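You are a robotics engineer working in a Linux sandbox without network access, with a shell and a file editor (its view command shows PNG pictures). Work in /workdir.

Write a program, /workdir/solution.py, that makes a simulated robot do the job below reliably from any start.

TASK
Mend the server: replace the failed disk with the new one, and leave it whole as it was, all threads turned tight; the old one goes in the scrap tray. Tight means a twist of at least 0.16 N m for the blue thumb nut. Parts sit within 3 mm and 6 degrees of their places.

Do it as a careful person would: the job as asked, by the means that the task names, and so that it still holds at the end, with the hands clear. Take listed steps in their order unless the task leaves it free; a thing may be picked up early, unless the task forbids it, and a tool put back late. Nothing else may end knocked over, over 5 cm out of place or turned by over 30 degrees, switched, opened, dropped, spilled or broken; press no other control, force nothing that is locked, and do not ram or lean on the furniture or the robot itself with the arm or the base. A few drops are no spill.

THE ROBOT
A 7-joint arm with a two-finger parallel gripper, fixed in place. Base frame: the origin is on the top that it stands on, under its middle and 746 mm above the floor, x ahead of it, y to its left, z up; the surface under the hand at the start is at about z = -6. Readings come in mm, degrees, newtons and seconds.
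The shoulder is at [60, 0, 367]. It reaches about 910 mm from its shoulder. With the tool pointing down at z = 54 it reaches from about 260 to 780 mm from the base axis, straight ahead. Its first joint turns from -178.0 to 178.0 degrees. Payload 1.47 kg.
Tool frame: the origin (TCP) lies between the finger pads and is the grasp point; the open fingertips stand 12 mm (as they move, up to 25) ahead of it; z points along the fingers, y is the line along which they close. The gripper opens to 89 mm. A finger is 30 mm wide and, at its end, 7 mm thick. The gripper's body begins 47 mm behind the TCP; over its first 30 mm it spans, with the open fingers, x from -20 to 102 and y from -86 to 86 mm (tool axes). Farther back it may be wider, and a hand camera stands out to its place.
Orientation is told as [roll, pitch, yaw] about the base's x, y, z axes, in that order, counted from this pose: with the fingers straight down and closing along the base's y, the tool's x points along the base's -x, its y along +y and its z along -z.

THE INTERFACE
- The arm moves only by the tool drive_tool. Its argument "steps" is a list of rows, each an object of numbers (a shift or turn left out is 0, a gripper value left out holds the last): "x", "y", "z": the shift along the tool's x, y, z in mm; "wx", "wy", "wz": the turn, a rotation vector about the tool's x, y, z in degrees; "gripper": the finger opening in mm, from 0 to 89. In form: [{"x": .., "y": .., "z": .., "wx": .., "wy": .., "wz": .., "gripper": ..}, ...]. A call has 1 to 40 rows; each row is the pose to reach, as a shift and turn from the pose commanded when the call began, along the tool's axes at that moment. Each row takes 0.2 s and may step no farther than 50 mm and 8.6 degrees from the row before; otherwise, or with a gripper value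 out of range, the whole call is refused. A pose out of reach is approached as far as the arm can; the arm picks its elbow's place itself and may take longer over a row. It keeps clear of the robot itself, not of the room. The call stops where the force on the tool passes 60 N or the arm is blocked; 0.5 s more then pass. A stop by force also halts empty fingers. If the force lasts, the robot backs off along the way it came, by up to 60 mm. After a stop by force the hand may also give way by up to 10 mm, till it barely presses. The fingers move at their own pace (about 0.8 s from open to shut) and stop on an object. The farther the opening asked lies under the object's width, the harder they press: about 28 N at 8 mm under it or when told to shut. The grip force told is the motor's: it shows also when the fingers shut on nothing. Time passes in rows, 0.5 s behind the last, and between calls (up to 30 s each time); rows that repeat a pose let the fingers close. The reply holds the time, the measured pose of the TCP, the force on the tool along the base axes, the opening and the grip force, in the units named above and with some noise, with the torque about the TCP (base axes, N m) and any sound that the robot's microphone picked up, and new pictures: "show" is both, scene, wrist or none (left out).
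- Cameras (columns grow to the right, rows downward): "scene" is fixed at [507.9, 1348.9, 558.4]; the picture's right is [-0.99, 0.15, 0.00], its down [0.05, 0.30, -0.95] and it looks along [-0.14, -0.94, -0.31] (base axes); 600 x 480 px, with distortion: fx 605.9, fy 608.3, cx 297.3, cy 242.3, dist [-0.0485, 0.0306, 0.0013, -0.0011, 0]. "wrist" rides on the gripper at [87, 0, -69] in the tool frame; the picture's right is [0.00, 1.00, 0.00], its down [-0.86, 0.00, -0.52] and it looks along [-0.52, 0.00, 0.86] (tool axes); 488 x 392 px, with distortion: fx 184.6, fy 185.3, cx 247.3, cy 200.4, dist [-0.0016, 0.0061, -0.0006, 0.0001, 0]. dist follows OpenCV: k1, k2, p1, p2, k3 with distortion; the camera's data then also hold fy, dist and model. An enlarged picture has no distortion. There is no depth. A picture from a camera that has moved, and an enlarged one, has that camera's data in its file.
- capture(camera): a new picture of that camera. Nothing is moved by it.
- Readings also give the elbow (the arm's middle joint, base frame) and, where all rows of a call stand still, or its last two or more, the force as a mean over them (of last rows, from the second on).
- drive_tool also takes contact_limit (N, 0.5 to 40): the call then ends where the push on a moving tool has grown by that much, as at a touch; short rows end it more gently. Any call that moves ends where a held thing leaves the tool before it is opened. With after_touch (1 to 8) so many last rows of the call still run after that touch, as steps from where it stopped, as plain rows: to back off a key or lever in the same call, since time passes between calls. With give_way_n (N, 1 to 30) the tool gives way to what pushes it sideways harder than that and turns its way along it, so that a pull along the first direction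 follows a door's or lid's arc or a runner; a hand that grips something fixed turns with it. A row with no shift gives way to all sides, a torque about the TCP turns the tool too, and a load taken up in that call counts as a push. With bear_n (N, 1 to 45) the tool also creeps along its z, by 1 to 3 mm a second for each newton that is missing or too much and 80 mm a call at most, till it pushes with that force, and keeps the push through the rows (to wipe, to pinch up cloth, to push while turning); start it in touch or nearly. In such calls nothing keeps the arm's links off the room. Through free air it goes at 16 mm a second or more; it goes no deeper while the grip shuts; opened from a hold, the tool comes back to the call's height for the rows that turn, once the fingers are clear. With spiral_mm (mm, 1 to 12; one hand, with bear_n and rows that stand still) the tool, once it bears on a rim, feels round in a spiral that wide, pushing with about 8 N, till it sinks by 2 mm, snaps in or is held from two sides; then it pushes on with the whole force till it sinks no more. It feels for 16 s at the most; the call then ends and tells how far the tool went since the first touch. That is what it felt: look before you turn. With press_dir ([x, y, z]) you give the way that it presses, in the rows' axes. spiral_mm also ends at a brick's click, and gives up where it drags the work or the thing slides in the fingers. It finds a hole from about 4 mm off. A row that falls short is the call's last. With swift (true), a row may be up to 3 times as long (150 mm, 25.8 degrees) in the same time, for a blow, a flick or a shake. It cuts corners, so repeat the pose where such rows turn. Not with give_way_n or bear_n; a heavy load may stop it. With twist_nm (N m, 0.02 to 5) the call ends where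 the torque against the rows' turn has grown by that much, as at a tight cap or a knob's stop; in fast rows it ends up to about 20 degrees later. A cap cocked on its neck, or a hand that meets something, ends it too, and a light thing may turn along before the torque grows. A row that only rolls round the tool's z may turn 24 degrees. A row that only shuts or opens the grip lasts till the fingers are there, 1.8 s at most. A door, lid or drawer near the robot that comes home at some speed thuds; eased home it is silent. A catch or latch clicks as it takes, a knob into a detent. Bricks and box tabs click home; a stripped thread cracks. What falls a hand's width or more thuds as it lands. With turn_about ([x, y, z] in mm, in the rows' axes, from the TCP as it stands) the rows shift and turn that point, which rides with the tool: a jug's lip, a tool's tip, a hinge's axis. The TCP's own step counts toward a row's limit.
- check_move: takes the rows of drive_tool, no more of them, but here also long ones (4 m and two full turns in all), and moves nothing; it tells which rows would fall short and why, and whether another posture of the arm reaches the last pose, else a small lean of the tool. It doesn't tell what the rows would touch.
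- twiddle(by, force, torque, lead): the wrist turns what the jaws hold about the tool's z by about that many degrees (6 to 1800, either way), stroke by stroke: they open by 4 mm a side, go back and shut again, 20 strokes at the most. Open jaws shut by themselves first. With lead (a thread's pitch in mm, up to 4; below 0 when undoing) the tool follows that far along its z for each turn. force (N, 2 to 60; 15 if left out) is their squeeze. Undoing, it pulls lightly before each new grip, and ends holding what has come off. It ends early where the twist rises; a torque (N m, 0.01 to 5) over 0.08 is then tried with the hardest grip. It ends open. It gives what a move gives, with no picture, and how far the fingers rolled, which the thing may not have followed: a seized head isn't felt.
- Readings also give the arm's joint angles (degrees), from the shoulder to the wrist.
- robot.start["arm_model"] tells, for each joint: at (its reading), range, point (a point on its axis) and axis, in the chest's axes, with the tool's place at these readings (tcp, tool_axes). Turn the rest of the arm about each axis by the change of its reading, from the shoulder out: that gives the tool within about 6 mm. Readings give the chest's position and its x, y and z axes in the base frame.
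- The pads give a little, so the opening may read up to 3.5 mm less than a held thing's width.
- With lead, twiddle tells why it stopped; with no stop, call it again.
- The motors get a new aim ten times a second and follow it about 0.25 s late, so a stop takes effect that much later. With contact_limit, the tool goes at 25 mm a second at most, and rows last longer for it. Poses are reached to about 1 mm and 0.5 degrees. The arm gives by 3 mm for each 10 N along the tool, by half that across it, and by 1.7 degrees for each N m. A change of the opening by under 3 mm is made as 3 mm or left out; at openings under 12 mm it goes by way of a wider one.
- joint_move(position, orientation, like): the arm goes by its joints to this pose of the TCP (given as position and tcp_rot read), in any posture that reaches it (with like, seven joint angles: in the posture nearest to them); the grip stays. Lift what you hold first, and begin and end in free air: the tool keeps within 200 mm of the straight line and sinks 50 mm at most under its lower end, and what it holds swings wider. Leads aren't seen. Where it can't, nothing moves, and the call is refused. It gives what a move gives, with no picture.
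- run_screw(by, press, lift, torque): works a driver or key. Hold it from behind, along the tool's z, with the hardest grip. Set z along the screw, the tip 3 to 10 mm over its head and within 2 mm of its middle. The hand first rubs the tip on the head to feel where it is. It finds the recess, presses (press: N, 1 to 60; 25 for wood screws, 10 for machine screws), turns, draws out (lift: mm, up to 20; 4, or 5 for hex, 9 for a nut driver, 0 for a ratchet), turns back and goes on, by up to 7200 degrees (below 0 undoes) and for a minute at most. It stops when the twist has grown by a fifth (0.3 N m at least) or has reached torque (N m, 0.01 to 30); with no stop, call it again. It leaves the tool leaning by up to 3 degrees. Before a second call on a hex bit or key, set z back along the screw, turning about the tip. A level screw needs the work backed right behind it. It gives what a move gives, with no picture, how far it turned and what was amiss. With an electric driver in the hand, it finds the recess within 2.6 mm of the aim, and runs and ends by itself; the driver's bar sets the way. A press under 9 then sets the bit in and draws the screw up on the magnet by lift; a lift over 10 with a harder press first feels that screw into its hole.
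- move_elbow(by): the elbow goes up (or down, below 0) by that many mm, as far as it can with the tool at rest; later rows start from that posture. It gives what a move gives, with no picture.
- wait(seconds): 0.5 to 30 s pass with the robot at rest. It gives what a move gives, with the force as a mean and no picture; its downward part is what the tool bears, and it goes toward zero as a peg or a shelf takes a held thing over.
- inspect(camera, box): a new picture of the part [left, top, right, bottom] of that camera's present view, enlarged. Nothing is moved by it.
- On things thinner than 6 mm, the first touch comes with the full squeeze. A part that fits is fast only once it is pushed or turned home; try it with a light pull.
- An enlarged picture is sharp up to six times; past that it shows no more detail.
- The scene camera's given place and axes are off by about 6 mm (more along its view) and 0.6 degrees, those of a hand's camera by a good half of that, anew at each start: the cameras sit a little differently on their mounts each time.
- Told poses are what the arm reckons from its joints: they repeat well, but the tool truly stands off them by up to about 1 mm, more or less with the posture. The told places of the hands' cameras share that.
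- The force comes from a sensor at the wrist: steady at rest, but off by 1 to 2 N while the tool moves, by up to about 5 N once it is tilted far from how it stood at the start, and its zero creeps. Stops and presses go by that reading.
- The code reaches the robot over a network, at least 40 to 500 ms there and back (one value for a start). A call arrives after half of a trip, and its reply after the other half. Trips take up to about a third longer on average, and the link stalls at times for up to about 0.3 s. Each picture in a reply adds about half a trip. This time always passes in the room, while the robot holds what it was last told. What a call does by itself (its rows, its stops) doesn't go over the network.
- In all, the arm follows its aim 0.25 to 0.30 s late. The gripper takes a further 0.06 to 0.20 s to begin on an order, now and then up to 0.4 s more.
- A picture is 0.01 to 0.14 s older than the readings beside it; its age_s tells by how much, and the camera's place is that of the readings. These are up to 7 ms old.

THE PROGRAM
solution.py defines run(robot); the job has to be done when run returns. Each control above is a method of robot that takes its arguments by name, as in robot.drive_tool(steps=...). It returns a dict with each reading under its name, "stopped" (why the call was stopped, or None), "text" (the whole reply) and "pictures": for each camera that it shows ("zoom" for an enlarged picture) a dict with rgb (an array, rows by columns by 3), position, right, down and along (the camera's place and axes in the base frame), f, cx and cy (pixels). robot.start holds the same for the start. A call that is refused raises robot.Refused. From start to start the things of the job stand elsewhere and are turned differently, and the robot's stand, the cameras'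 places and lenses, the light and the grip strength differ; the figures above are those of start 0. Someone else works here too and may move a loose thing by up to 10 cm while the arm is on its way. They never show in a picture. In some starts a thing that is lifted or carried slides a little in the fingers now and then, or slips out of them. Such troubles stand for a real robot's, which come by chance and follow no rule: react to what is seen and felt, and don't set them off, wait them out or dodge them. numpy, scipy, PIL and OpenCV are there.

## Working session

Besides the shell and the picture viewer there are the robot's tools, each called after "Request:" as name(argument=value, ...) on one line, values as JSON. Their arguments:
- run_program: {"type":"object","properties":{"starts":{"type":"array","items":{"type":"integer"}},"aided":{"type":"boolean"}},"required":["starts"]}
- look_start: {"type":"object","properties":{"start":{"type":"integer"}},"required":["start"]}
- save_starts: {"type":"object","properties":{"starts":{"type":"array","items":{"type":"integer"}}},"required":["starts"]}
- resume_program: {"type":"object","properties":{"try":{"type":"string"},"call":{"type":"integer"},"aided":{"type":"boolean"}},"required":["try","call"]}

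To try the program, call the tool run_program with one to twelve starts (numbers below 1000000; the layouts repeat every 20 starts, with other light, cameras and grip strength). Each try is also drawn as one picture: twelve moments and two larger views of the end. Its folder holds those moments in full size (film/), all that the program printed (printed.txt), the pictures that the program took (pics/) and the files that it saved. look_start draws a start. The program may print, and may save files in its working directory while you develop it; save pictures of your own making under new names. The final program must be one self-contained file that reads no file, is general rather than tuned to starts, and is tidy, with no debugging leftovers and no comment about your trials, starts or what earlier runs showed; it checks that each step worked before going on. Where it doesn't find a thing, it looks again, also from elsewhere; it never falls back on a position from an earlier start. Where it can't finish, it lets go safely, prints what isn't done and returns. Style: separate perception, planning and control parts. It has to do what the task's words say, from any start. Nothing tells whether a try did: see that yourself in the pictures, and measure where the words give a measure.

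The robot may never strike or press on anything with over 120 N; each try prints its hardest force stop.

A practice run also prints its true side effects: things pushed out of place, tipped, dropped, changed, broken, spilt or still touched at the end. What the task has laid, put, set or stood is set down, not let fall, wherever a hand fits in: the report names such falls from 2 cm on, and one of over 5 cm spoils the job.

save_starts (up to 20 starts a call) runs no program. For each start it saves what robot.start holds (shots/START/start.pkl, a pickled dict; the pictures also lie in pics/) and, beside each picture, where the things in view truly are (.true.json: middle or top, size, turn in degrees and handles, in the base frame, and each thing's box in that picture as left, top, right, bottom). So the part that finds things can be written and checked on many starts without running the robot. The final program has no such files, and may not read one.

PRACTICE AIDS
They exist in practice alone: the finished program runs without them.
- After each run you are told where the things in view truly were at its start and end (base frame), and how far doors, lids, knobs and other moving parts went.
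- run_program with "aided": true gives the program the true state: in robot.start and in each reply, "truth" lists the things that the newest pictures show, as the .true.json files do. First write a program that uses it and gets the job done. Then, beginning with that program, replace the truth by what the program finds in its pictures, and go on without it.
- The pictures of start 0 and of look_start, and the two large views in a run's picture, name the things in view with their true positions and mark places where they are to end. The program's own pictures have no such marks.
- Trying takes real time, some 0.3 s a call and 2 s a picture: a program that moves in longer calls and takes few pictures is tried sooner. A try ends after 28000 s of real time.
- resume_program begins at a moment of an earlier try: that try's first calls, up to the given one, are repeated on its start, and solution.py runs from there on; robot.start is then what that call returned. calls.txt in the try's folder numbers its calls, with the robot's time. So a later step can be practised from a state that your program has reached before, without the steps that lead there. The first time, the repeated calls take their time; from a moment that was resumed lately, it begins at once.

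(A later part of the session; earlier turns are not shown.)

```bash
cd /workdir && cat src/50_job.py
```

```text
# How far a thing may be from where it is expected: shifts and turns in its own axes.
RESTING = (6, 6, 0.3, 0.1, 0.1, 6)
LOOSE = (6, 6, 5, 3, 3, 6)
GRIPPED = (2, 0.5, 2, 0.3, 2, 0.5)
GRIPPED_ROUND = (1, 0.5, 0.7, 0.3, 1, 0.1)

FOUND = 0.68                                 # the least support of a fit that is believed
PITCH, THREAD_TURNS = 1.0, 6.0
TIGHT = 0.24                                 # N m: the twist asked for, with a margin
HEADROOM = 188                               # over the mat, above everything that stands on it


class Job:
    """The steps of the repair.  Each looks before it acts and checks what it did."""

    def __init__(self, robot):
        self.robot = robot
        self.arm = Arm(robot)
        self.cameras = Cameras(robot, self.arm)
        self.server = Thing('server', case_shape())
        self.mat = Thing('mat', mat_shape())
        self.tray = Thing('scrap tray', tray_shape())
        self.nuts = [Thing(f'{which} thumb nut', nut_shape(), Grip(28, 24.5, 33), pose(x, 0, NUT_SEAT), 12)
                     for which, x in zip(('first', 'second'), STUDS)]
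        self.hood = Thing('hood', hood_shape(), Grip(91, 14, 32), pose(z=HOOD_SEAT), 14)
        self.fan = Thing('fan deck', fan_shape(), Grip(26, 48, 60), pose(z=FAN_SEAT), 28)
        self.bar = Thing('clamp bar', bar_shape(), Grip(26.5, 24, 36), pose(z=BAR_SEAT), 38)
        self.old = Thing('failed disk', disk_shape('red'), Grip(107, 70, 80), entry=70)
        self.new = Thing('new disk', disk_shape('deep green'), Grip(107, 70, 80), entry=70)
        self.good = []
        self.held, self.hold = None, None    # the part in the hand, and its pose in the tool's frame
        self.turns = {nut: 0.0 for nut in self.nuts}     # how far each nut has been undone

    # ---- What is where ----

    def things(self):
        everything = [self.server, self.tray, self.hood, self.fan, self.bar, self.old, self.new]
        return [thing for thing in everything + self.nuts + self.good if thing.place is not None]

    def level(self):
        """The height of the mat's top."""
        known = [thing.place[2, 3] for thing in (self.mat, self.server) if thing.place is not None]
        return known[0] if known else 0.0

    def seat_of(self, part):
        return self.server.place @ part.seat

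    def note_server(self, place):
        """The server stands here, and its mounted parts have gone along."""
        for part in [self.hood, self.fan, self.bar, self.old, self.new] + self.nuts + self.good:
            if part.mounted:
                part.place = place @ part.seat
        self.server.place = place

    def view_of(self, shape, place, margin):
        """A picture of the space around a shape's edges."""
        if self.held:
            self.held.place = self.arm.tool @ self.hold
        points = carry(place, shape.edges[:, :3])
        points = np.vstack([points + (x, y, 0) for x, y in product((-margin, margin), repeat=2)])
        return self.cameras.wrist(points, [(thing.shape, thing.place) for thing in self.things()])

    def sight(self, thing, slack=RESTING, radius=8):
        """Look for a thing near its place, from where the hand is.  True if it is there."""
        if thing is self.server and self.hood.mounted:
            shape, shift = self.hood.shape, self.hood.seat
        else:
            shape, shift = thing.shape, np.eye(4)
        guess = thing.place @ shift
        fit = locate(self.view_of(shape, guess, radius), shape, guess, slack, radius)
        if fit.support >= FOUND and thing is self.server:
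            self.note_server(fit.pose @ inverse(shift))
        elif fit.support >= FOUND:
            thing.place = fit.pose
        return fit.support >= FOUND

    def camera_for(self, thing):
        """The camera's heading for looking at a thing and gripping it."""
        return outward(thing.place if thing.shape.period else self.server.place)

    def find(self, thing):
        """Go over a thing and measure its place; look further if it has been moved."""
        if thing.mounted:
            self.find(self.server)
        for _ in range(3):
            top = extent(*thing.shape.bounds(), thing.place)[1][2]
            height = max(top + 85, self.ceiling()) - thing.place[2, 3]
            opening = thing.grip.opening if thing.grip and not self.held else None
            self.travel(tool_over(upright(thing.place), height, self.camera_for(thing)), opening)
            if self.sight(thing):
                return
            self.hunt(thing)
        raise Trouble(f'the {thing.name} cannot be made out')

    def hunt(self, thing):
        """Search for a thing that is not where it was, from higher up and from three sides."""
        if thing is self.server and self.hood.mounted:
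            shape, shift = self.hood.shape, self.hood.seat
        else:
            shape, shift = thing.shape, np.eye(4)
        guess = pose(*thing.place[:2, 3], self.level(), rz=heading(thing.place))
        for turn in (0, 70, -70):
            self.travel(lookout(guess[:3, 3], self.ceiling() - self.level() + 90, self.camera_for(thing) + turn))
            view = self.view_of(shape, guess @ shift, 120)
            fit = locate(view, shape, guess @ shift, RESTING, 120, 90)
            if fit.support >= FOUND:
                if thing is self.server:
                    self.note_server(fit.pose @ inverse(shift))
                else:
                    thing.place, thing.mounted = fit.pose, False
                return
        raise Trouble(f'the {thing.name} is not to be seen')

    # ---- Getting to know the bench ----

    def vantage_points(self):
        """Where to look for the server: where the scene camera suggests, then all round."""
        for guess in spot_server(self.cameras.scene())[:2]:
            yield guess[:3, 3]
        first = bearing(self.robot.start['position'])
        for turn in (0, 25, -25):
            yield carry(pose(rz=first + turn), (450, 0, 0))

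    def find_server(self):
        """Find the closed server, and learn from its hood how the hand camera sits."""
        for point in self.vantage_points():
            self.travel(lookout(point, 340, bearing(point)), opening=89)
            for guess in spot_server(self.cameras.wrist())[:2]:
                fit = locate_hood(self.view_of(self.hood.shape, guess @ self.hood.seat, 25), guess)
                if fit.support >= FOUND:
                    return self.calibrate_on(fit.pose)
        raise Trouble('the server is not to be seen')

    def calibrate_on(self, hood):
        views, places = [], []
        away = bearing(hood[:2, 3])
        for camera, tilt, height in ((away - 95, 20, 185), (away - 5, 0, 160), (away + 85, 0, 160),
                                     (outward(hood), 30, 230)):
            self.travel(tool_over(upright(hood), height, camera) @ pose(ry=tilt))
            views.append(self.view_of(self.hood.shape, hood, 18))
            fit = locate_hood(views[-1], upright(hood) @ inverse(self.hood.seat))
            if fit.support < FOUND:
                raise Trouble('the hood was lost from sight')
            places.append(fit.pose)
        mount, hood, left = calibrate(views, self.hood.shape, places)
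        if left > 0.3:
            raise Trouble('the views of the hood disagree')
        self.cameras.mount = mount
        self.note_server(upright(hood @ pose(z=NUT_SEAT - HOOD_SEAT)) @ pose(z=-NUT_SEAT))

    def survey(self):
        """Find the mat, the scrap tray and the new disk."""
        server = self.server.place
        for turn in (0, 60, -60):
            self.travel(lookout(server[:3, 3], 314, outward(server) + turn), opening=89)
            view = self.view_of(self.mat.shape, server, 120)
            for thing, radius, turning in ((self.mat, 120, 6), (self.tray, 360, 40), (self.new, 300, 6)):
                if thing.place is None:
                    fit = locate(view, thing.shape, server, RESTING, radius, turning)
                    if fit.support >= 0.5:
                        thing.place = upright(fit.pose)
            if all(thing.place is not None for thing in (self.mat, self.tray, self.new)):
                self.mat.place[2, 3] = server[2, 3]
                return
        raise Trouble('the mat, the scrap tray or the new disk is not to be seen')

    # ---- Handling ----

    def ceiling(self):
        """The TCP's height at which the hand and its load pass over everything."""
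        return self.level() + HEADROOM + (max(self.hold[2, 3], 24) if self.held else 24)

    def travel(self, target, opening=None):
        """Go to a pose by way of free air."""
        here, ceiling = self.arm.aim, self.ceiling()
        step = offset(here, target)
        if abs(step).max() < 1 and (opening is None or abs(opening - self.arm.opening) < 3):
            return
        stops = [target]
        if np.hypot(*(target - here)[:2, 3]) > 10 or np.linalg.norm(step[3:]) > 10:
            if here[2, 3] < ceiling - 3:
                self.arm.move(raised(here, ceiling - here[2, 3]), step=30)
            if target[2, 3] < ceiling - 3:
                stops.insert(0, raised(target, ceiling - target[2, 3]))
        self.arm.move(*stops, step=30 if self.held else 45, opening=opening)

    def reach_for(self, part, camera=None):
        """Put the open fingers round a part, after a last look from close by."""
        for _ in range(3):
            self.find(part)
            way = self.camera_for(part) if camera is None else camera
            above = part.shape.bounds()[1][2] + fingertip(part.grip.opening)
            self.travel(tool_over(part.place, above + 35, way))
            if self.sight(part):
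                self.arm.move(tool_over(part.place, above + 8, way))
                self.arm.trim()
                if self.arm.feel(tool_over(part.place, part.grip.height, way), 5, step=3):
                    raise Trouble(f'the fingers met something on their way to the {part.name}')
                return
        raise Trouble(f'the {part.name} does not stay in its place')

    def grasp(self, part):
        self.arm.shut(part.grip.width)
        if not part.shape.period:
            part.place = part.place @ pose(rz=heading(self.arm.tool) - heading(part.place))
        self.held, self.hold = part, inverse(self.arm.tool) @ part.place

    def lift(self, limit=10):
        """Draw the held part straight up, out of whatever guides it."""
        part = self.held
        clear = self.level() + (STUD_TOP + 12 if part.mounted else 40) - (self.arm.tool @ self.hold)[2, 3]
        start = self.arm.aim
        if self.arm.feel(start @ pose(z=-10), limit, step=2.5) or self.arm.feel(start @ pose(z=-max(clear, 20)), 10):
            raise Trouble(f'the {part.name} is stuck')
        self.check_hold()
        part.mounted = False

    def check_hold(self):
        """See that the part is still in the hand, and how it sits there now."""
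        part = self.held
        self.arm.check_width(part.grip.width)
        view = self.view_of(part.shape, self.arm.tool @ self.hold, 6)
        tool = self.cameras.tool_of(view)
        slack = GRIPPED if part.shape.period else GRIPPED_ROUND
        fit = refine(view, part.shape, tool @ self.hold, slack)
        if fit.support < 0.85:
            slid = [tool @ pose(x, 0, z + 15, ry=turn) @ pose(z=-15) @ self.hold
                    for x, z, turn in product((-4, 0, 4), (-3, 0, 3, 6), (-8, -4, 0, 4, 8))]
            fit = max([fit] + [refine(view, part.shape, guess, GRIPPED) for guess in slid],
                      key=lambda each: each.support + 0.05 * (each is fit))
        if fit.support < 0.55:
            raise Trouble(f'the {part.name} cannot be made out in the hand')
        part.place, self.hold = fit.pose, inverse(tool) @ fit.pose

    def pick_up(self, part, limit=10):
        if self.held is not part:
            self.reach_for(part)
            self.grasp(part)
            self.lift(limit)

    def tool_for(self, place):
        """The tool's pose that brings the held part to a place."""
        return place @ inverse(self.hold)

    def let_go(self):
        """Open the fingers and draw them up, clear of the part."""
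        part, self.held = self.held, None
        part.place = self.arm.tool @ self.hold
        self.arm.open(part.grip.opening)
        self.arm.feel(self.arm.aim @ pose(z=-25), 8)
        self.arm.move(self.arm.aim @ pose(z=-35))

    def park(self):
        """Set the held part down on a free piece of the mat."""
        part = self.held
        others = [thing for thing in self.things() if thing is not part]
        camera = outward(self.server.place)
        part.place = pose(rz=camera - heading(self.arm.tool)) @ part.place
        spot = parking_place(part, self.mat.place, others, camera)
        self.travel(self.tool_for(raised(spot, 45)))
        self.check_hold()
        if self.arm.feel(self.tool_for(raised(spot, 5)), 5):
            raise Trouble(f'something is in the way of the {part.name}')
        if not self.arm.feel(self.tool_for(raised(spot, -10)), 4, step=1.5):
            raise Trouble(f'the {part.name} did not meet the mat')
        self.let_go()
        part.place = upright(part.place)
        if not self.sight(part):
            self.find(part)

    def lower_into(self, seat, rest=0.0):
        """Lower the held part onto its studs or into its slot, till it rests this far over its seat."""
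        part, arm = self.held, self.arm

        def height():
            return offset(seat, arm.tool @ self.hold)[2]

        clear = self.level() + STUD_TOP + 15 - seat[2, 3]
        self.travel(self.tool_for(seat @ pose(z=clear)))
        self.check_hold()
        arm.move(self.tool_for(seat @ pose(z=clear - 8)))
        for x, y in ((0, 0), (0, 0), (1.5, 0), (-1.5, 0), (0, 1.5), (0, -1.5), (3, 0), (-3, 0)):
            aim = seat @ pose(x, y)
            if arm.feel(self.tool_for(aim @ pose(z=part.entry + 4)), 6):
                raise Trouble(f'the {part.name} met something over its seat')
            arm.trim(0.3)
            if not arm.feel(self.tool_for(aim @ pose(z=max(part.entry - 8, rest + 1))), 4, step=1.2) \
                    or height() < part.entry - 3:
                break
            arm.feel(arm.aim @ pose(z=-6), 8)
            self.check_hold()
        else:
            raise Trouble(f'the {part.name} does not find its guides')
        if height() > rest + 12:
            arm.feel(self.tool_for(seat @ pose(z=rest + 6)), 8, step=4)
        for limit in (5, 10):
            arm.feel(arm.aim @ pose(z=height() - rest + 5), limit, step=1.5)
            if height() < rest + 1.5:
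                return
        raise Trouble(f'the {part.name} jams {height() - rest:.0f} mm short of its seat')

    def check_seated(self, part):
        """See that a part sits in its place."""
        if not self.sight(part, LOOSE):
            raise Trouble(f'the {part.name} is not to be seen in its place')
        miss = offset(self.seat_of(part), part.place)
        if np.linalg.norm(miss[:3]) > 2.5 or np.linalg.norm(miss[3:]) > 3:
            raise Trouble(f'the {part.name} does not sit in its place')
        part.mounted = True

    def take_off(self, part):
        self.pick_up(part)
        self.park()

    def put_back(self, part):
        self.find(self.server)
        self.pick_up(part)
        self.lower_into(self.seat_of(part))
        self.let_go()
        self.check_seated(part)

    # ---- The thumb nuts ----

    def roll_back(self, nut, grip, angle):
        """Let go of a nut, roll back above the hood's handle, and come down to a new grip."""
        arm = self.arm
        rise = max(0.0, 38 - offset(self.seat_of(nut), arm.aim)[2])
        rows = [{'gripper': nut.grip.opening}, {'z': -rise}] + arm.roll_rows(angle, 24, depth=-rise)
        x, y, z = offset(arm.aim, grip)[:3].tolist()
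        arm.send(rows + [{'x': x, 'y': y, 'z': -rise, 'wz': angle}, {'x': x, 'y': y, 'z': z, 'wz': angle}])
        arm.aim = grip
        arm.trim(0.7)

    def unscrew(self, nut):
        arm = self.arm
        first, last = stroke_ends(self.seat_of(nut), self.server.place)
        stroke = (last - first) / 360
        self.reach_for(nut, first)
        stud = nut.place @ pose(z=-offset(self.seat_of(nut), nut.place)[2])
        while nut.mounted:
            arm.send([{'gripper': 13}] + arm.roll_rows(first - last, 24, -PITCH * stroke))
            arm.check_width(nut.grip.width)
            self.turns[nut] += stroke
            nut.place = stud @ pose(z=PITCH * min(self.turns[nut], THREAD_TURNS))
            if self.turns[nut] > THREAD_TURNS + 0.2 and not arm.feel(arm.aim @ pose(z=-4), 3.5, step=0.5):
                nut.place = nut.place @ pose(z=4)
                break
            if self.turns[nut] > 2 * THREAD_TURNS:
                self.turns[nut] = THREAD_TURNS
                raise Trouble(f'the {nut.name} does not come off')
            self.roll_back(nut, tool_over(nut.place, nut.grip.height, first), last - first)
        self.grasp(nut)
        self.lift()
        self.park()

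    def find_stud(self, nut):
        """The nut's seat, measured on its stud."""
        self.find(self.server)
        shape, seat = stud_shape(), self.seat_of(nut)
        self.travel(tool_over(seat, 70, outward(seat)) @ pose(-25))
        view = self.view_of(shape, seat @ pose(z=-NUT_SEAT), 12)
        view.screens = []
        fit = locate(view, shape, seat @ pose(z=-NUT_SEAT), (2, 2, 0.05, 0.01, 0.01, 0.01), 3)
        if fit.support < 0.55:
            raise Trouble(f'the stud of the {nut.name} cannot be made out')
        return fit.pose @ pose(z=NUT_SEAT, rz=outward(seat) - heading(fit.pose))

    def screw_on(self, nut):
        arm = self.arm
        if not nut.mounted:
            stud = self.find_stud(nut)
            self.pick_up(nut)
            self.lower_into(stud, rest=PITCH * THREAD_TURNS)
            self.let_go()
            nut.mounted, self.turns[nut] = True, THREAD_TURNS
            nut.seat = pose(*offset(self.server.place, stud)[:2], NUT_SEAT)
        stud = self.seat_of(nut)
        first, last = stroke_ends(stud, self.server.place)
        stroke = (last - first) / 360

        def grip():
            return tool_over(stud, nut.grip.height + PITCH * max(self.turns[nut], 0), last)

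        nut.place = stud @ pose(z=PITCH * max(self.turns[nut], 0))
        self.travel(grip() @ pose(z=-45))
        if not self.sight(nut):
            raise Trouble(f'the {nut.name} is not on its stud')
        arm.move(grip() @ pose(z=-16))
        arm.trim()
        if arm.feel(grip(), 5, step=3):
            raise Trouble(f'the fingers met something on their way to the {nut.name}')
        while self.turns[nut] > -THREAD_TURNS:
            arm.shut(nut.grip.width)
            snug = arm.send(arm.roll_rows(last - first, 12, PITCH * stroke), twist_nm=0.12)
            self.turns[nut] -= (last - first - wrap(heading(arm.tool) - first - 120) - 120) / 360
            self.roll_back(nut, grip(), wrap(heading(arm.aim) - last + 120) - 120)
            if snug and self.tighten(nut):
                break
            if snug:
                self.roll_back(nut, grip(), wrap(heading(arm.aim) - last + 120) - 120)
        else:
            raise Trouble(f'the {nut.name} does not get tight')
        arm.open(nut.grip.opening)
        arm.move(arm.aim @ pose(z=-45))
        nut.place = stud
        if not self.sight(nut, (0.3, 0.3, 3, 0.3, 0.3, 0.1), 2) or offset(stud, nut.place)[2] > 2:
            raise Trouble(f'the {nut.name} is not down on the hood')

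    def tighten(self, nut):
        """Turn a snug nut on in small steps.  True once the twist measured is enough."""
        arm = self.arm
        idle = []
        for _ in range(3):
            arm.note(self.robot.wait(seconds=0.5))
            idle.append(arm.twist())
        arm.shut(nut.grip.width)
        enough = 0
        for _ in range(18):
            arm.send([{'wz': 1.5 if enough else 5}])
            enough = enough + 1 if arm.twist() - np.mean(idle) >= TIGHT else 0
            if enough == 2:
                return True
        return False

    # ---- The disks ----

    def find_failed_disk(self):
        self.find(self.server)
        slots = failed_slots(self.view_of(self.server.shape, self.server.place, 5), self.server.place)
        if len(slots) != 1:
            raise Trouble(f'{len(slots)} disks are marked as failed')
        self.good = [Thing('good disk', disk_shape('grey'), seat=pose(x, 0, DISK_SEAT)) for x in SLOTS if x != slots[0]]
        self.old.seat = self.new.seat = pose(slots[0], 0, DISK_SEAT)
        self.old.mounted = True
        self.note_server(self.server.place)

    def scrap(self):
        """Pull the failed disk and lay it flat in the tray."""
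        arm = self.arm
        self.find(self.tray)
        self.pick_up(self.old, limit=40)
        for last_tilt, side in product((8, 20, 30), (-1, 1) if np.hypot(*self.tray.place[:2, 3]) > 500 else (1, -1)):
            path = tipping_path(self.tray.place, self.hold, side, last_tilt)
            if arm.reaches([raised(path[0], 190), path[0], path[len(path) // 2], path[-1]]):
                break
        else:
            raise Trouble('the scrap tray is out of reach')
        self.travel(raised(path[0], 120))
        self.check_hold()
        if not self.sight(self.tray):
            raise Trouble('the scrap tray has been moved')
        path = tipping_path(self.tray.place, self.hold, side, last_tilt)
        arm.move(raised(path[0], 60), step=20)
        if arm.feel(raised(path[0], 6), 5) or not arm.feel(raised(path[0], -10), 2.5, step=1.5):
            raise Trouble("the failed disk did not meet the tray's floor")
        if arm.follow(path[3:], contact_limit=18):
            raise Trouble('the failed disk does not lie back')
        self.held = None
        arm.open(76)
        arm.feel(raised(arm.aim, 40), 6)
        toward = pose(rz=heading(arm.tool) - heading(self.tray.place))
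        self.old.place = self.tray.place @ toward @ pose(-side * DISK_HEIGHT / 2, 0, 7.5, ry=side * 90)
        self.find(self.tray)
        if not self.sight(self.old, LOOSE, 14):
            print('The failed disk was laid in the tray, but cannot be made out there.')

    def fit_new_disk(self):
        arm = self.arm
        self.find(self.server)
        self.pick_up(self.new)
        seat = self.seat_of(self.new)
        self.lower_into(seat, rest=1.4)
        arm.sounds.clear()
        idle = arm.push()
        for _ in range(14):
            if arm.sounds or arm.push() - idle > 44:
                break
            arm.send([{'z': 1.5}])
        arm.move(arm.tool)
        self.let_go()
        self.check_seated(self.new)

    # ---- The whole job ----

    def free_hand(self):
        """Get the hand empty and into free air, dropping nothing."""
        arm, part = self.arm, self.held
        if part and abs(arm.opening - part.grip.width + 0.5) > 3.5:
            self.held = None
        arm.feel(arm.aim @ pose(z=-30), 10)
        if self.held and part not in (self.old, self.new):
            self.park()

    def attempt(self, step, *arguments):
        for tries_left in range(3, -1, -1):
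            try:
                return step(*arguments)
            except (Trouble, self.robot.Refused) as trouble:
                print(f'Trouble: {trouble}.')
                self.free_hand()
                if not tries_left:
                    raise

    def steps(self):
        covers = [self.hood, self.fan, self.bar]
        return ([('find the server', self.find_server), ('look over the bench', self.survey)]
                + [(f'undo the {nut.name}', self.unscrew, nut) for nut in self.nuts]
                + [(f'take off the {part.name}', self.take_off, part) for part in covers]
                + [('find the failed disk', self.find_failed_disk), ('scrap the failed disk', self.scrap),
                   ('fit the new disk', self.fit_new_disk)]
                + [(f'put back the {part.name}', self.put_back, part) for part in covers[::-1]]
                + [(f'tighten the {nut.name}', self.screw_on, nut) for nut in self.nuts[::-1]])


def run(robot):
    job = Job(robot)
    steps = job.steps()
    try:
        while steps:
            job.attempt(*steps[0][1:])
            steps.pop(0)
        job.arm.move(raised(job.arm.aim, 100))
    except (Trouble, robot.Refused):
        pass
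    print('Not done: ' + '; '.join(step[0] for step in steps) + '.' if steps else 'The server is mended.')
```

```bash
cd /workdir && cat dev/build.sh dev/debug.py dev/lib.py dev/show.py dev/mont.py
```

```text
#!/bin/bash
# build.sh [final] ; extra dev files may follow "dev"
cd /workdir
if [ "$1" = final ]; then cat src/*.py > solution.py; else cat src/*.py dev/debug.py "${@:2}" > solution.py; fi
python3 -c "import solution" && wc -l solution.py


# ---------------------------------------------------------------- dev only
import pickle as _pk, time as _tm, traceback as _tb
np.set_printoptions(suppress=True, precision=2, linewidth=200)
_G = dict(job=None, n=0, depth=0, rec=[])
def _log(*a):
    j=_G['job']; t=j.arm.reply['time_s'] if j else 0
    with open('log.txt','a') as f: print(f'{t:7.1f}',*a,file=f)
def _rel(p):
    j=_G['job']; c=j.server.place if j and j.server.place is not None else np.eye(4)
    q=inverse(c)@p; return np.r_[q[:3,3].round(1),wrap(heading(q)).round(1),lean(q).round(1)]
def _wrap(cls,name,after=None,before=None):
    f=getattr(cls,name)
    def g(self,*a,**k):
        if before: before(self,*a,**k)
        try: r=f(self,*a,**k)
        except Exception as e:
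            if after: after(self,repr(e),*a,**k)
            raise
        if after: after(self,r,*a,**k)
        return r
    setattr(cls,name,g)
def _sent(s,r,rows,**k):
    q=s.reply; _log('    send',len(rows),{a:round(float(b),1) for a,b in rows[-1].items() if abs(b)>.3},k or '','->',_rel(s.tool),'F',q['force'],'Tz',q['torque'][2],'g',q['grip_width'],'j7',q['joint angles'][6],(q['stopped'] or '')[:70],q.get('heard',''))
_wrap(Arm,'send',_sent)
_wrap(Job,'__init__',lambda s,r,*a:_G.update(job=s))
for _n in [n for n in vars(Job) if not n.startswith('_') and n not in('things','level','seat_of','note_server','view_of','camera_for','ceiling','tool_for','steps','attempt','travel','roll_back','vantage_points','landmark','parts','holds')]:
    _wrap(Job,_n,lambda s,r,*a,_n=_n,**k:_log(' !!',_n,r) if isinstance(r,str) else None,lambda s,*a,_n=_n,**k:_log(' >',_n,*[x.name for x in a if isinstance(x,Thing)]))
def _reach(self,path):
    t=self.robot.check_move(steps=self.rows(path)); _log('check',{k:v for k,v in t.items() if k!='truth'}); return _reach0(self,path)
_reach0=Arm.reaches; Arm.reaches=_reach
def _enl(self,camera,box):
    r=self.robot.inspect(camera=camera,box=[int(e) for e in box]); p=r['pictures']['zoom']; _G['n']+=1; _G['truth']=r.get('truth')
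    cv2.imwrite(f"v{_G['n']:03d}.png",p['rgb'][:,:,::-1]); p=dict(p); p['n']=_G['n']; return p
Cameras.enlarge=_enl
def _vi(s,r,picture,*a,**k): s.meta={a:b for a,b in picture.items() if a!='rgb'}
_wrap(View,'__init__',_vi)
def _name(shape):
    j=_G['job']
    for t in [j.server,j.mat,j.tray,j.hood,j.fan,j.bar,j.old,j.new]+j.nuts+j.good:
        if t.shape is shape: return t.name
    return 'hood' if shape.repeat else 'stud'
def _fitlog(fn):
    f=globals()[fn]
    def g(view,*a,**k):
        _G['depth']+=1; t=_tm.time()
        try: r=f(view,*a,**k)
        finally: _G['depth']-=1
        if not _G['depth']:
            nm=_name(a[0]) if isinstance(a[0],Shape) else 'hood'; rest=a[1:] if isinstance(a[0],Shape) else a
            _log('   ',fn,f"v{view.meta['n']:03d}",nm,'sup %.2f'%r.support,'at',_rel(r.pose),'d',offset(rest[0],r.pose),'%.1fs'%(_tm.time()-t))
            rec=dict(fn=fn,meta=view.meta,camera=view.camera,name=nm,args=rest,kw=k,pose=r.pose,support=r.support,server=_G['job'].server.place,held=getattr(_G['job'].held,'name',None),truth=_G.get('truth'),
                screens=[(s.solids,p) for s,p in view.screens if s is not a[0]])
            with open('fits.pkl','ab') as o: _pk.dump(rec,o)
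        return r
    globals()[fn]=g
for _n in ('refine','locate','locate_hood','locate_held','locate_among'):
    if _n in globals(): _fitlog(_n)
_cal=calibrate
def calibrate(*a):
    r=_cal(*a); _log('calibrate',offset(np.eye(4),r[0]),offset(np.eye(4),upright(r[1])),lean(r[1]),r[2]); return r
_run=run
def run(robot):
    try: _run(robot)
    except Exception: _log(_tb.format_exc()); print(_tb.format_exc()[-600:])
    _log('end'); print('t',_G['job'].arm.reply['time_s'])
import glob,pickle,sys,time
for _f in sorted(glob.glob('/workdir/src/[0-3]*.py')): exec(compile(open(_f).read(),_f,'exec'))
np.set_printoptions(suppress=True,precision=2,linewidth=170)
def load(f,mount=np.eye(4)):
    d=pickle.load(open(f,'rb')); T=np.eye(4); T[:3,:3]=d['R']; T[:3,3]=d['p']
    v=View(d['pic'],mount,[(hand_shape(d['grip']),T)]); v.tool=T; v.raw=d['pic']['rgb']; v.truth=d.get('truth'); return v
def draw(v,items,k=2,gamma=0.7):
    im=(255*(v.raw[:,:,::-1]/255.)**gamma).astype('u1'); im=cv2.resize(im,None,fx=k,fy=k,interpolation=cv2.INTER_CUBIC)
    for shape,place in items:
        e=v.visible_edges(shape,place)
        if not len(e): continue
        px,n,s=v.trace(e,place); m=match_edges(v,e,place,0.6); err=misfit(v,m,inverse(v.camera)@place)
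        for p,q,w,r in zip(px,n,m.weights,err):
            t=q[::-1]*(1,-1)*1.5; a=((p-t+.5)*k-.5)*16; b=((p+t+.5)*k-.5)*16
            cv2.line(im,tuple(a.astype(int)),tuple(b.astype(int)),(0,255,0) if w>0 and abs(r)<.45 else (0,0,255),1,cv2.LINE_AA,4)
    return im
def sheet(ims,n,f='/workdir/pics/a.png'):
    h=max(i.shape[0] for i in ims); w=max(i.shape[1] for i in ims)
    ims=[cv2.copyMakeBorder(i,0,h-i.shape[0],0,w-i.shape[1],0) for i in ims]
    while len(ims)%n: ims.append(0*ims[0])
    cv2.imwrite(f,np.vstack([np.hstack(ims[i:i+n]) for i in range(0,len(ims),n)]))
_add=Shape.add
def _add2(self,points,along,inward,change):
    self.groups=getattr(self,'groups',[])+[(len(self.edges),len(self.edges)+len(points))]; _add(self,points,along,inward,change)
Shape.add=_add2
def groups(v,shape,place,reach=1.0):
    for a,b in shape.groups:
        e=shape.edges[a:b].copy(); mid=e[:,:3].mean(0); r=np.linalg.norm(e[0,:3]-mid)
        if not e[:,6:9].any():
            lo,hi=shape.bounds(); e[:,6:9]=unit(((lo+hi)/2-e[:,:3])*(1,1,0))
        e=e[v.shows(shape,place,e[:,:3])]
        if len(e)<3: continue
        m=match_edges(v,e,place,reach); err=misfit(v,m,inverse(v.camera)@place); ok=m.weights>0
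        print('     ',mid.round(1),'r%.1f'%r,len(e),'found %.2f'%ok.mean(),'outward %.2f +- %.2f'%(np.median(err[ok]),err[ok].std()) if ok.any() else '')
def records(run):
    out=[]
    with open(run+'/fits.pkl','rb') as f:
        while True:
            try: out.append(pickle.load(f)); out[-1]['run']=run
            except EOFError: return out
SH={'server':case_shape,'mat':mat_shape,'scrap tray':tray_shape,'hood':hood_shape,'fan deck':fan_shape,'clamp bar':bar_shape,'failed disk':lambda:disk_shape('red'),'new disk':lambda:disk_shape('deep green'),'good disk':lambda:disk_shape('grey'),'stud':stud_shape,'first thumb nut':nut_shape,'second thumb nut':nut_shape}
def rview(r):
    rgb=cv2.imread(f"{r['run']}/v{r['meta']['n']:03d}.png")[:,:,::-1]; v=View(dict(r['meta'],rgb=rgb)); v.camera=r['camera']; v.raw=rgb
    for s,p in r['screens']:
        sh=Shape(); sh.solids=s; v.screens.append((sh,p))
    return v
def label(im,t): cv2.putText(im,t,(4,18),0,0.6,(0,0,0),3,cv2.LINE_AA); cv2.putText(im,t,(4,18),0,0.6,(0,255,255),1,cv2.LINE_AA); return im
# show.py ncols run:n,n,n run:n ...
exec(open('/workdir/dev/lib.py').read())
nc=int(sys.argv[1]); ims=[]
for a in sys.argv[2:]:
    run,ns=a.split(':'); run='runs/'+run; R=records(run)
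    for n in map(int,ns.split(',')):
        rs=[r for r in R if r['meta']['n']==n]
        if not rs:
            ims.append(label(cv2.resize(cv2.imread(f'{run}/v{n:03d}.png'),None,fx=min(1.5,3.9/nc),fy=min(1.5,3.9/nc)),f'{run[5:]} v{n}')); continue
        best={}
        for r in rs:
            if r['name'] not in best or r['support']>best[r['name']]['support']: best[r['name']]=r
        im=None
        v=rview(rs[-1]); im=draw(v,[(SH[r['name']](),r['pose']) for r in best.values()],min(1.5,3.9/nc))
        ims.append(label(im,f"{run[5:]} v{n} "+' '.join(f"{r['name'][:6]} {r['support']:.2f}" for r in best.values())))
sheet(ims,nc)
import cv2,sys,numpy as np
# mont.py ncols width files...
n=int(sys.argv[1]);w=int(sys.argv[2]);fs=sys.argv[3:]
ims=[]
for f in fs:
    im=cv2.imread(f); im=cv2.resize(im,(w,int(w*0.8)),interpolation=cv2.INTER_AREA if im.shape[1]>w else cv2.INTER_CUBIC)
    cv2.putText(im,f.split('/')[-1][:-4],(4,16),0,0.55,(0,255,255),1,cv2.LINE_AA); ims.append(im)
while len(ims)%n: ims.append(np.zeros_like(ims[0]))
cv2.imwrite('/workdir/pics/a.png',np.vstack([np.hstack(ims[i:i+n]) for i in range(0,len(ims),n)]))
```

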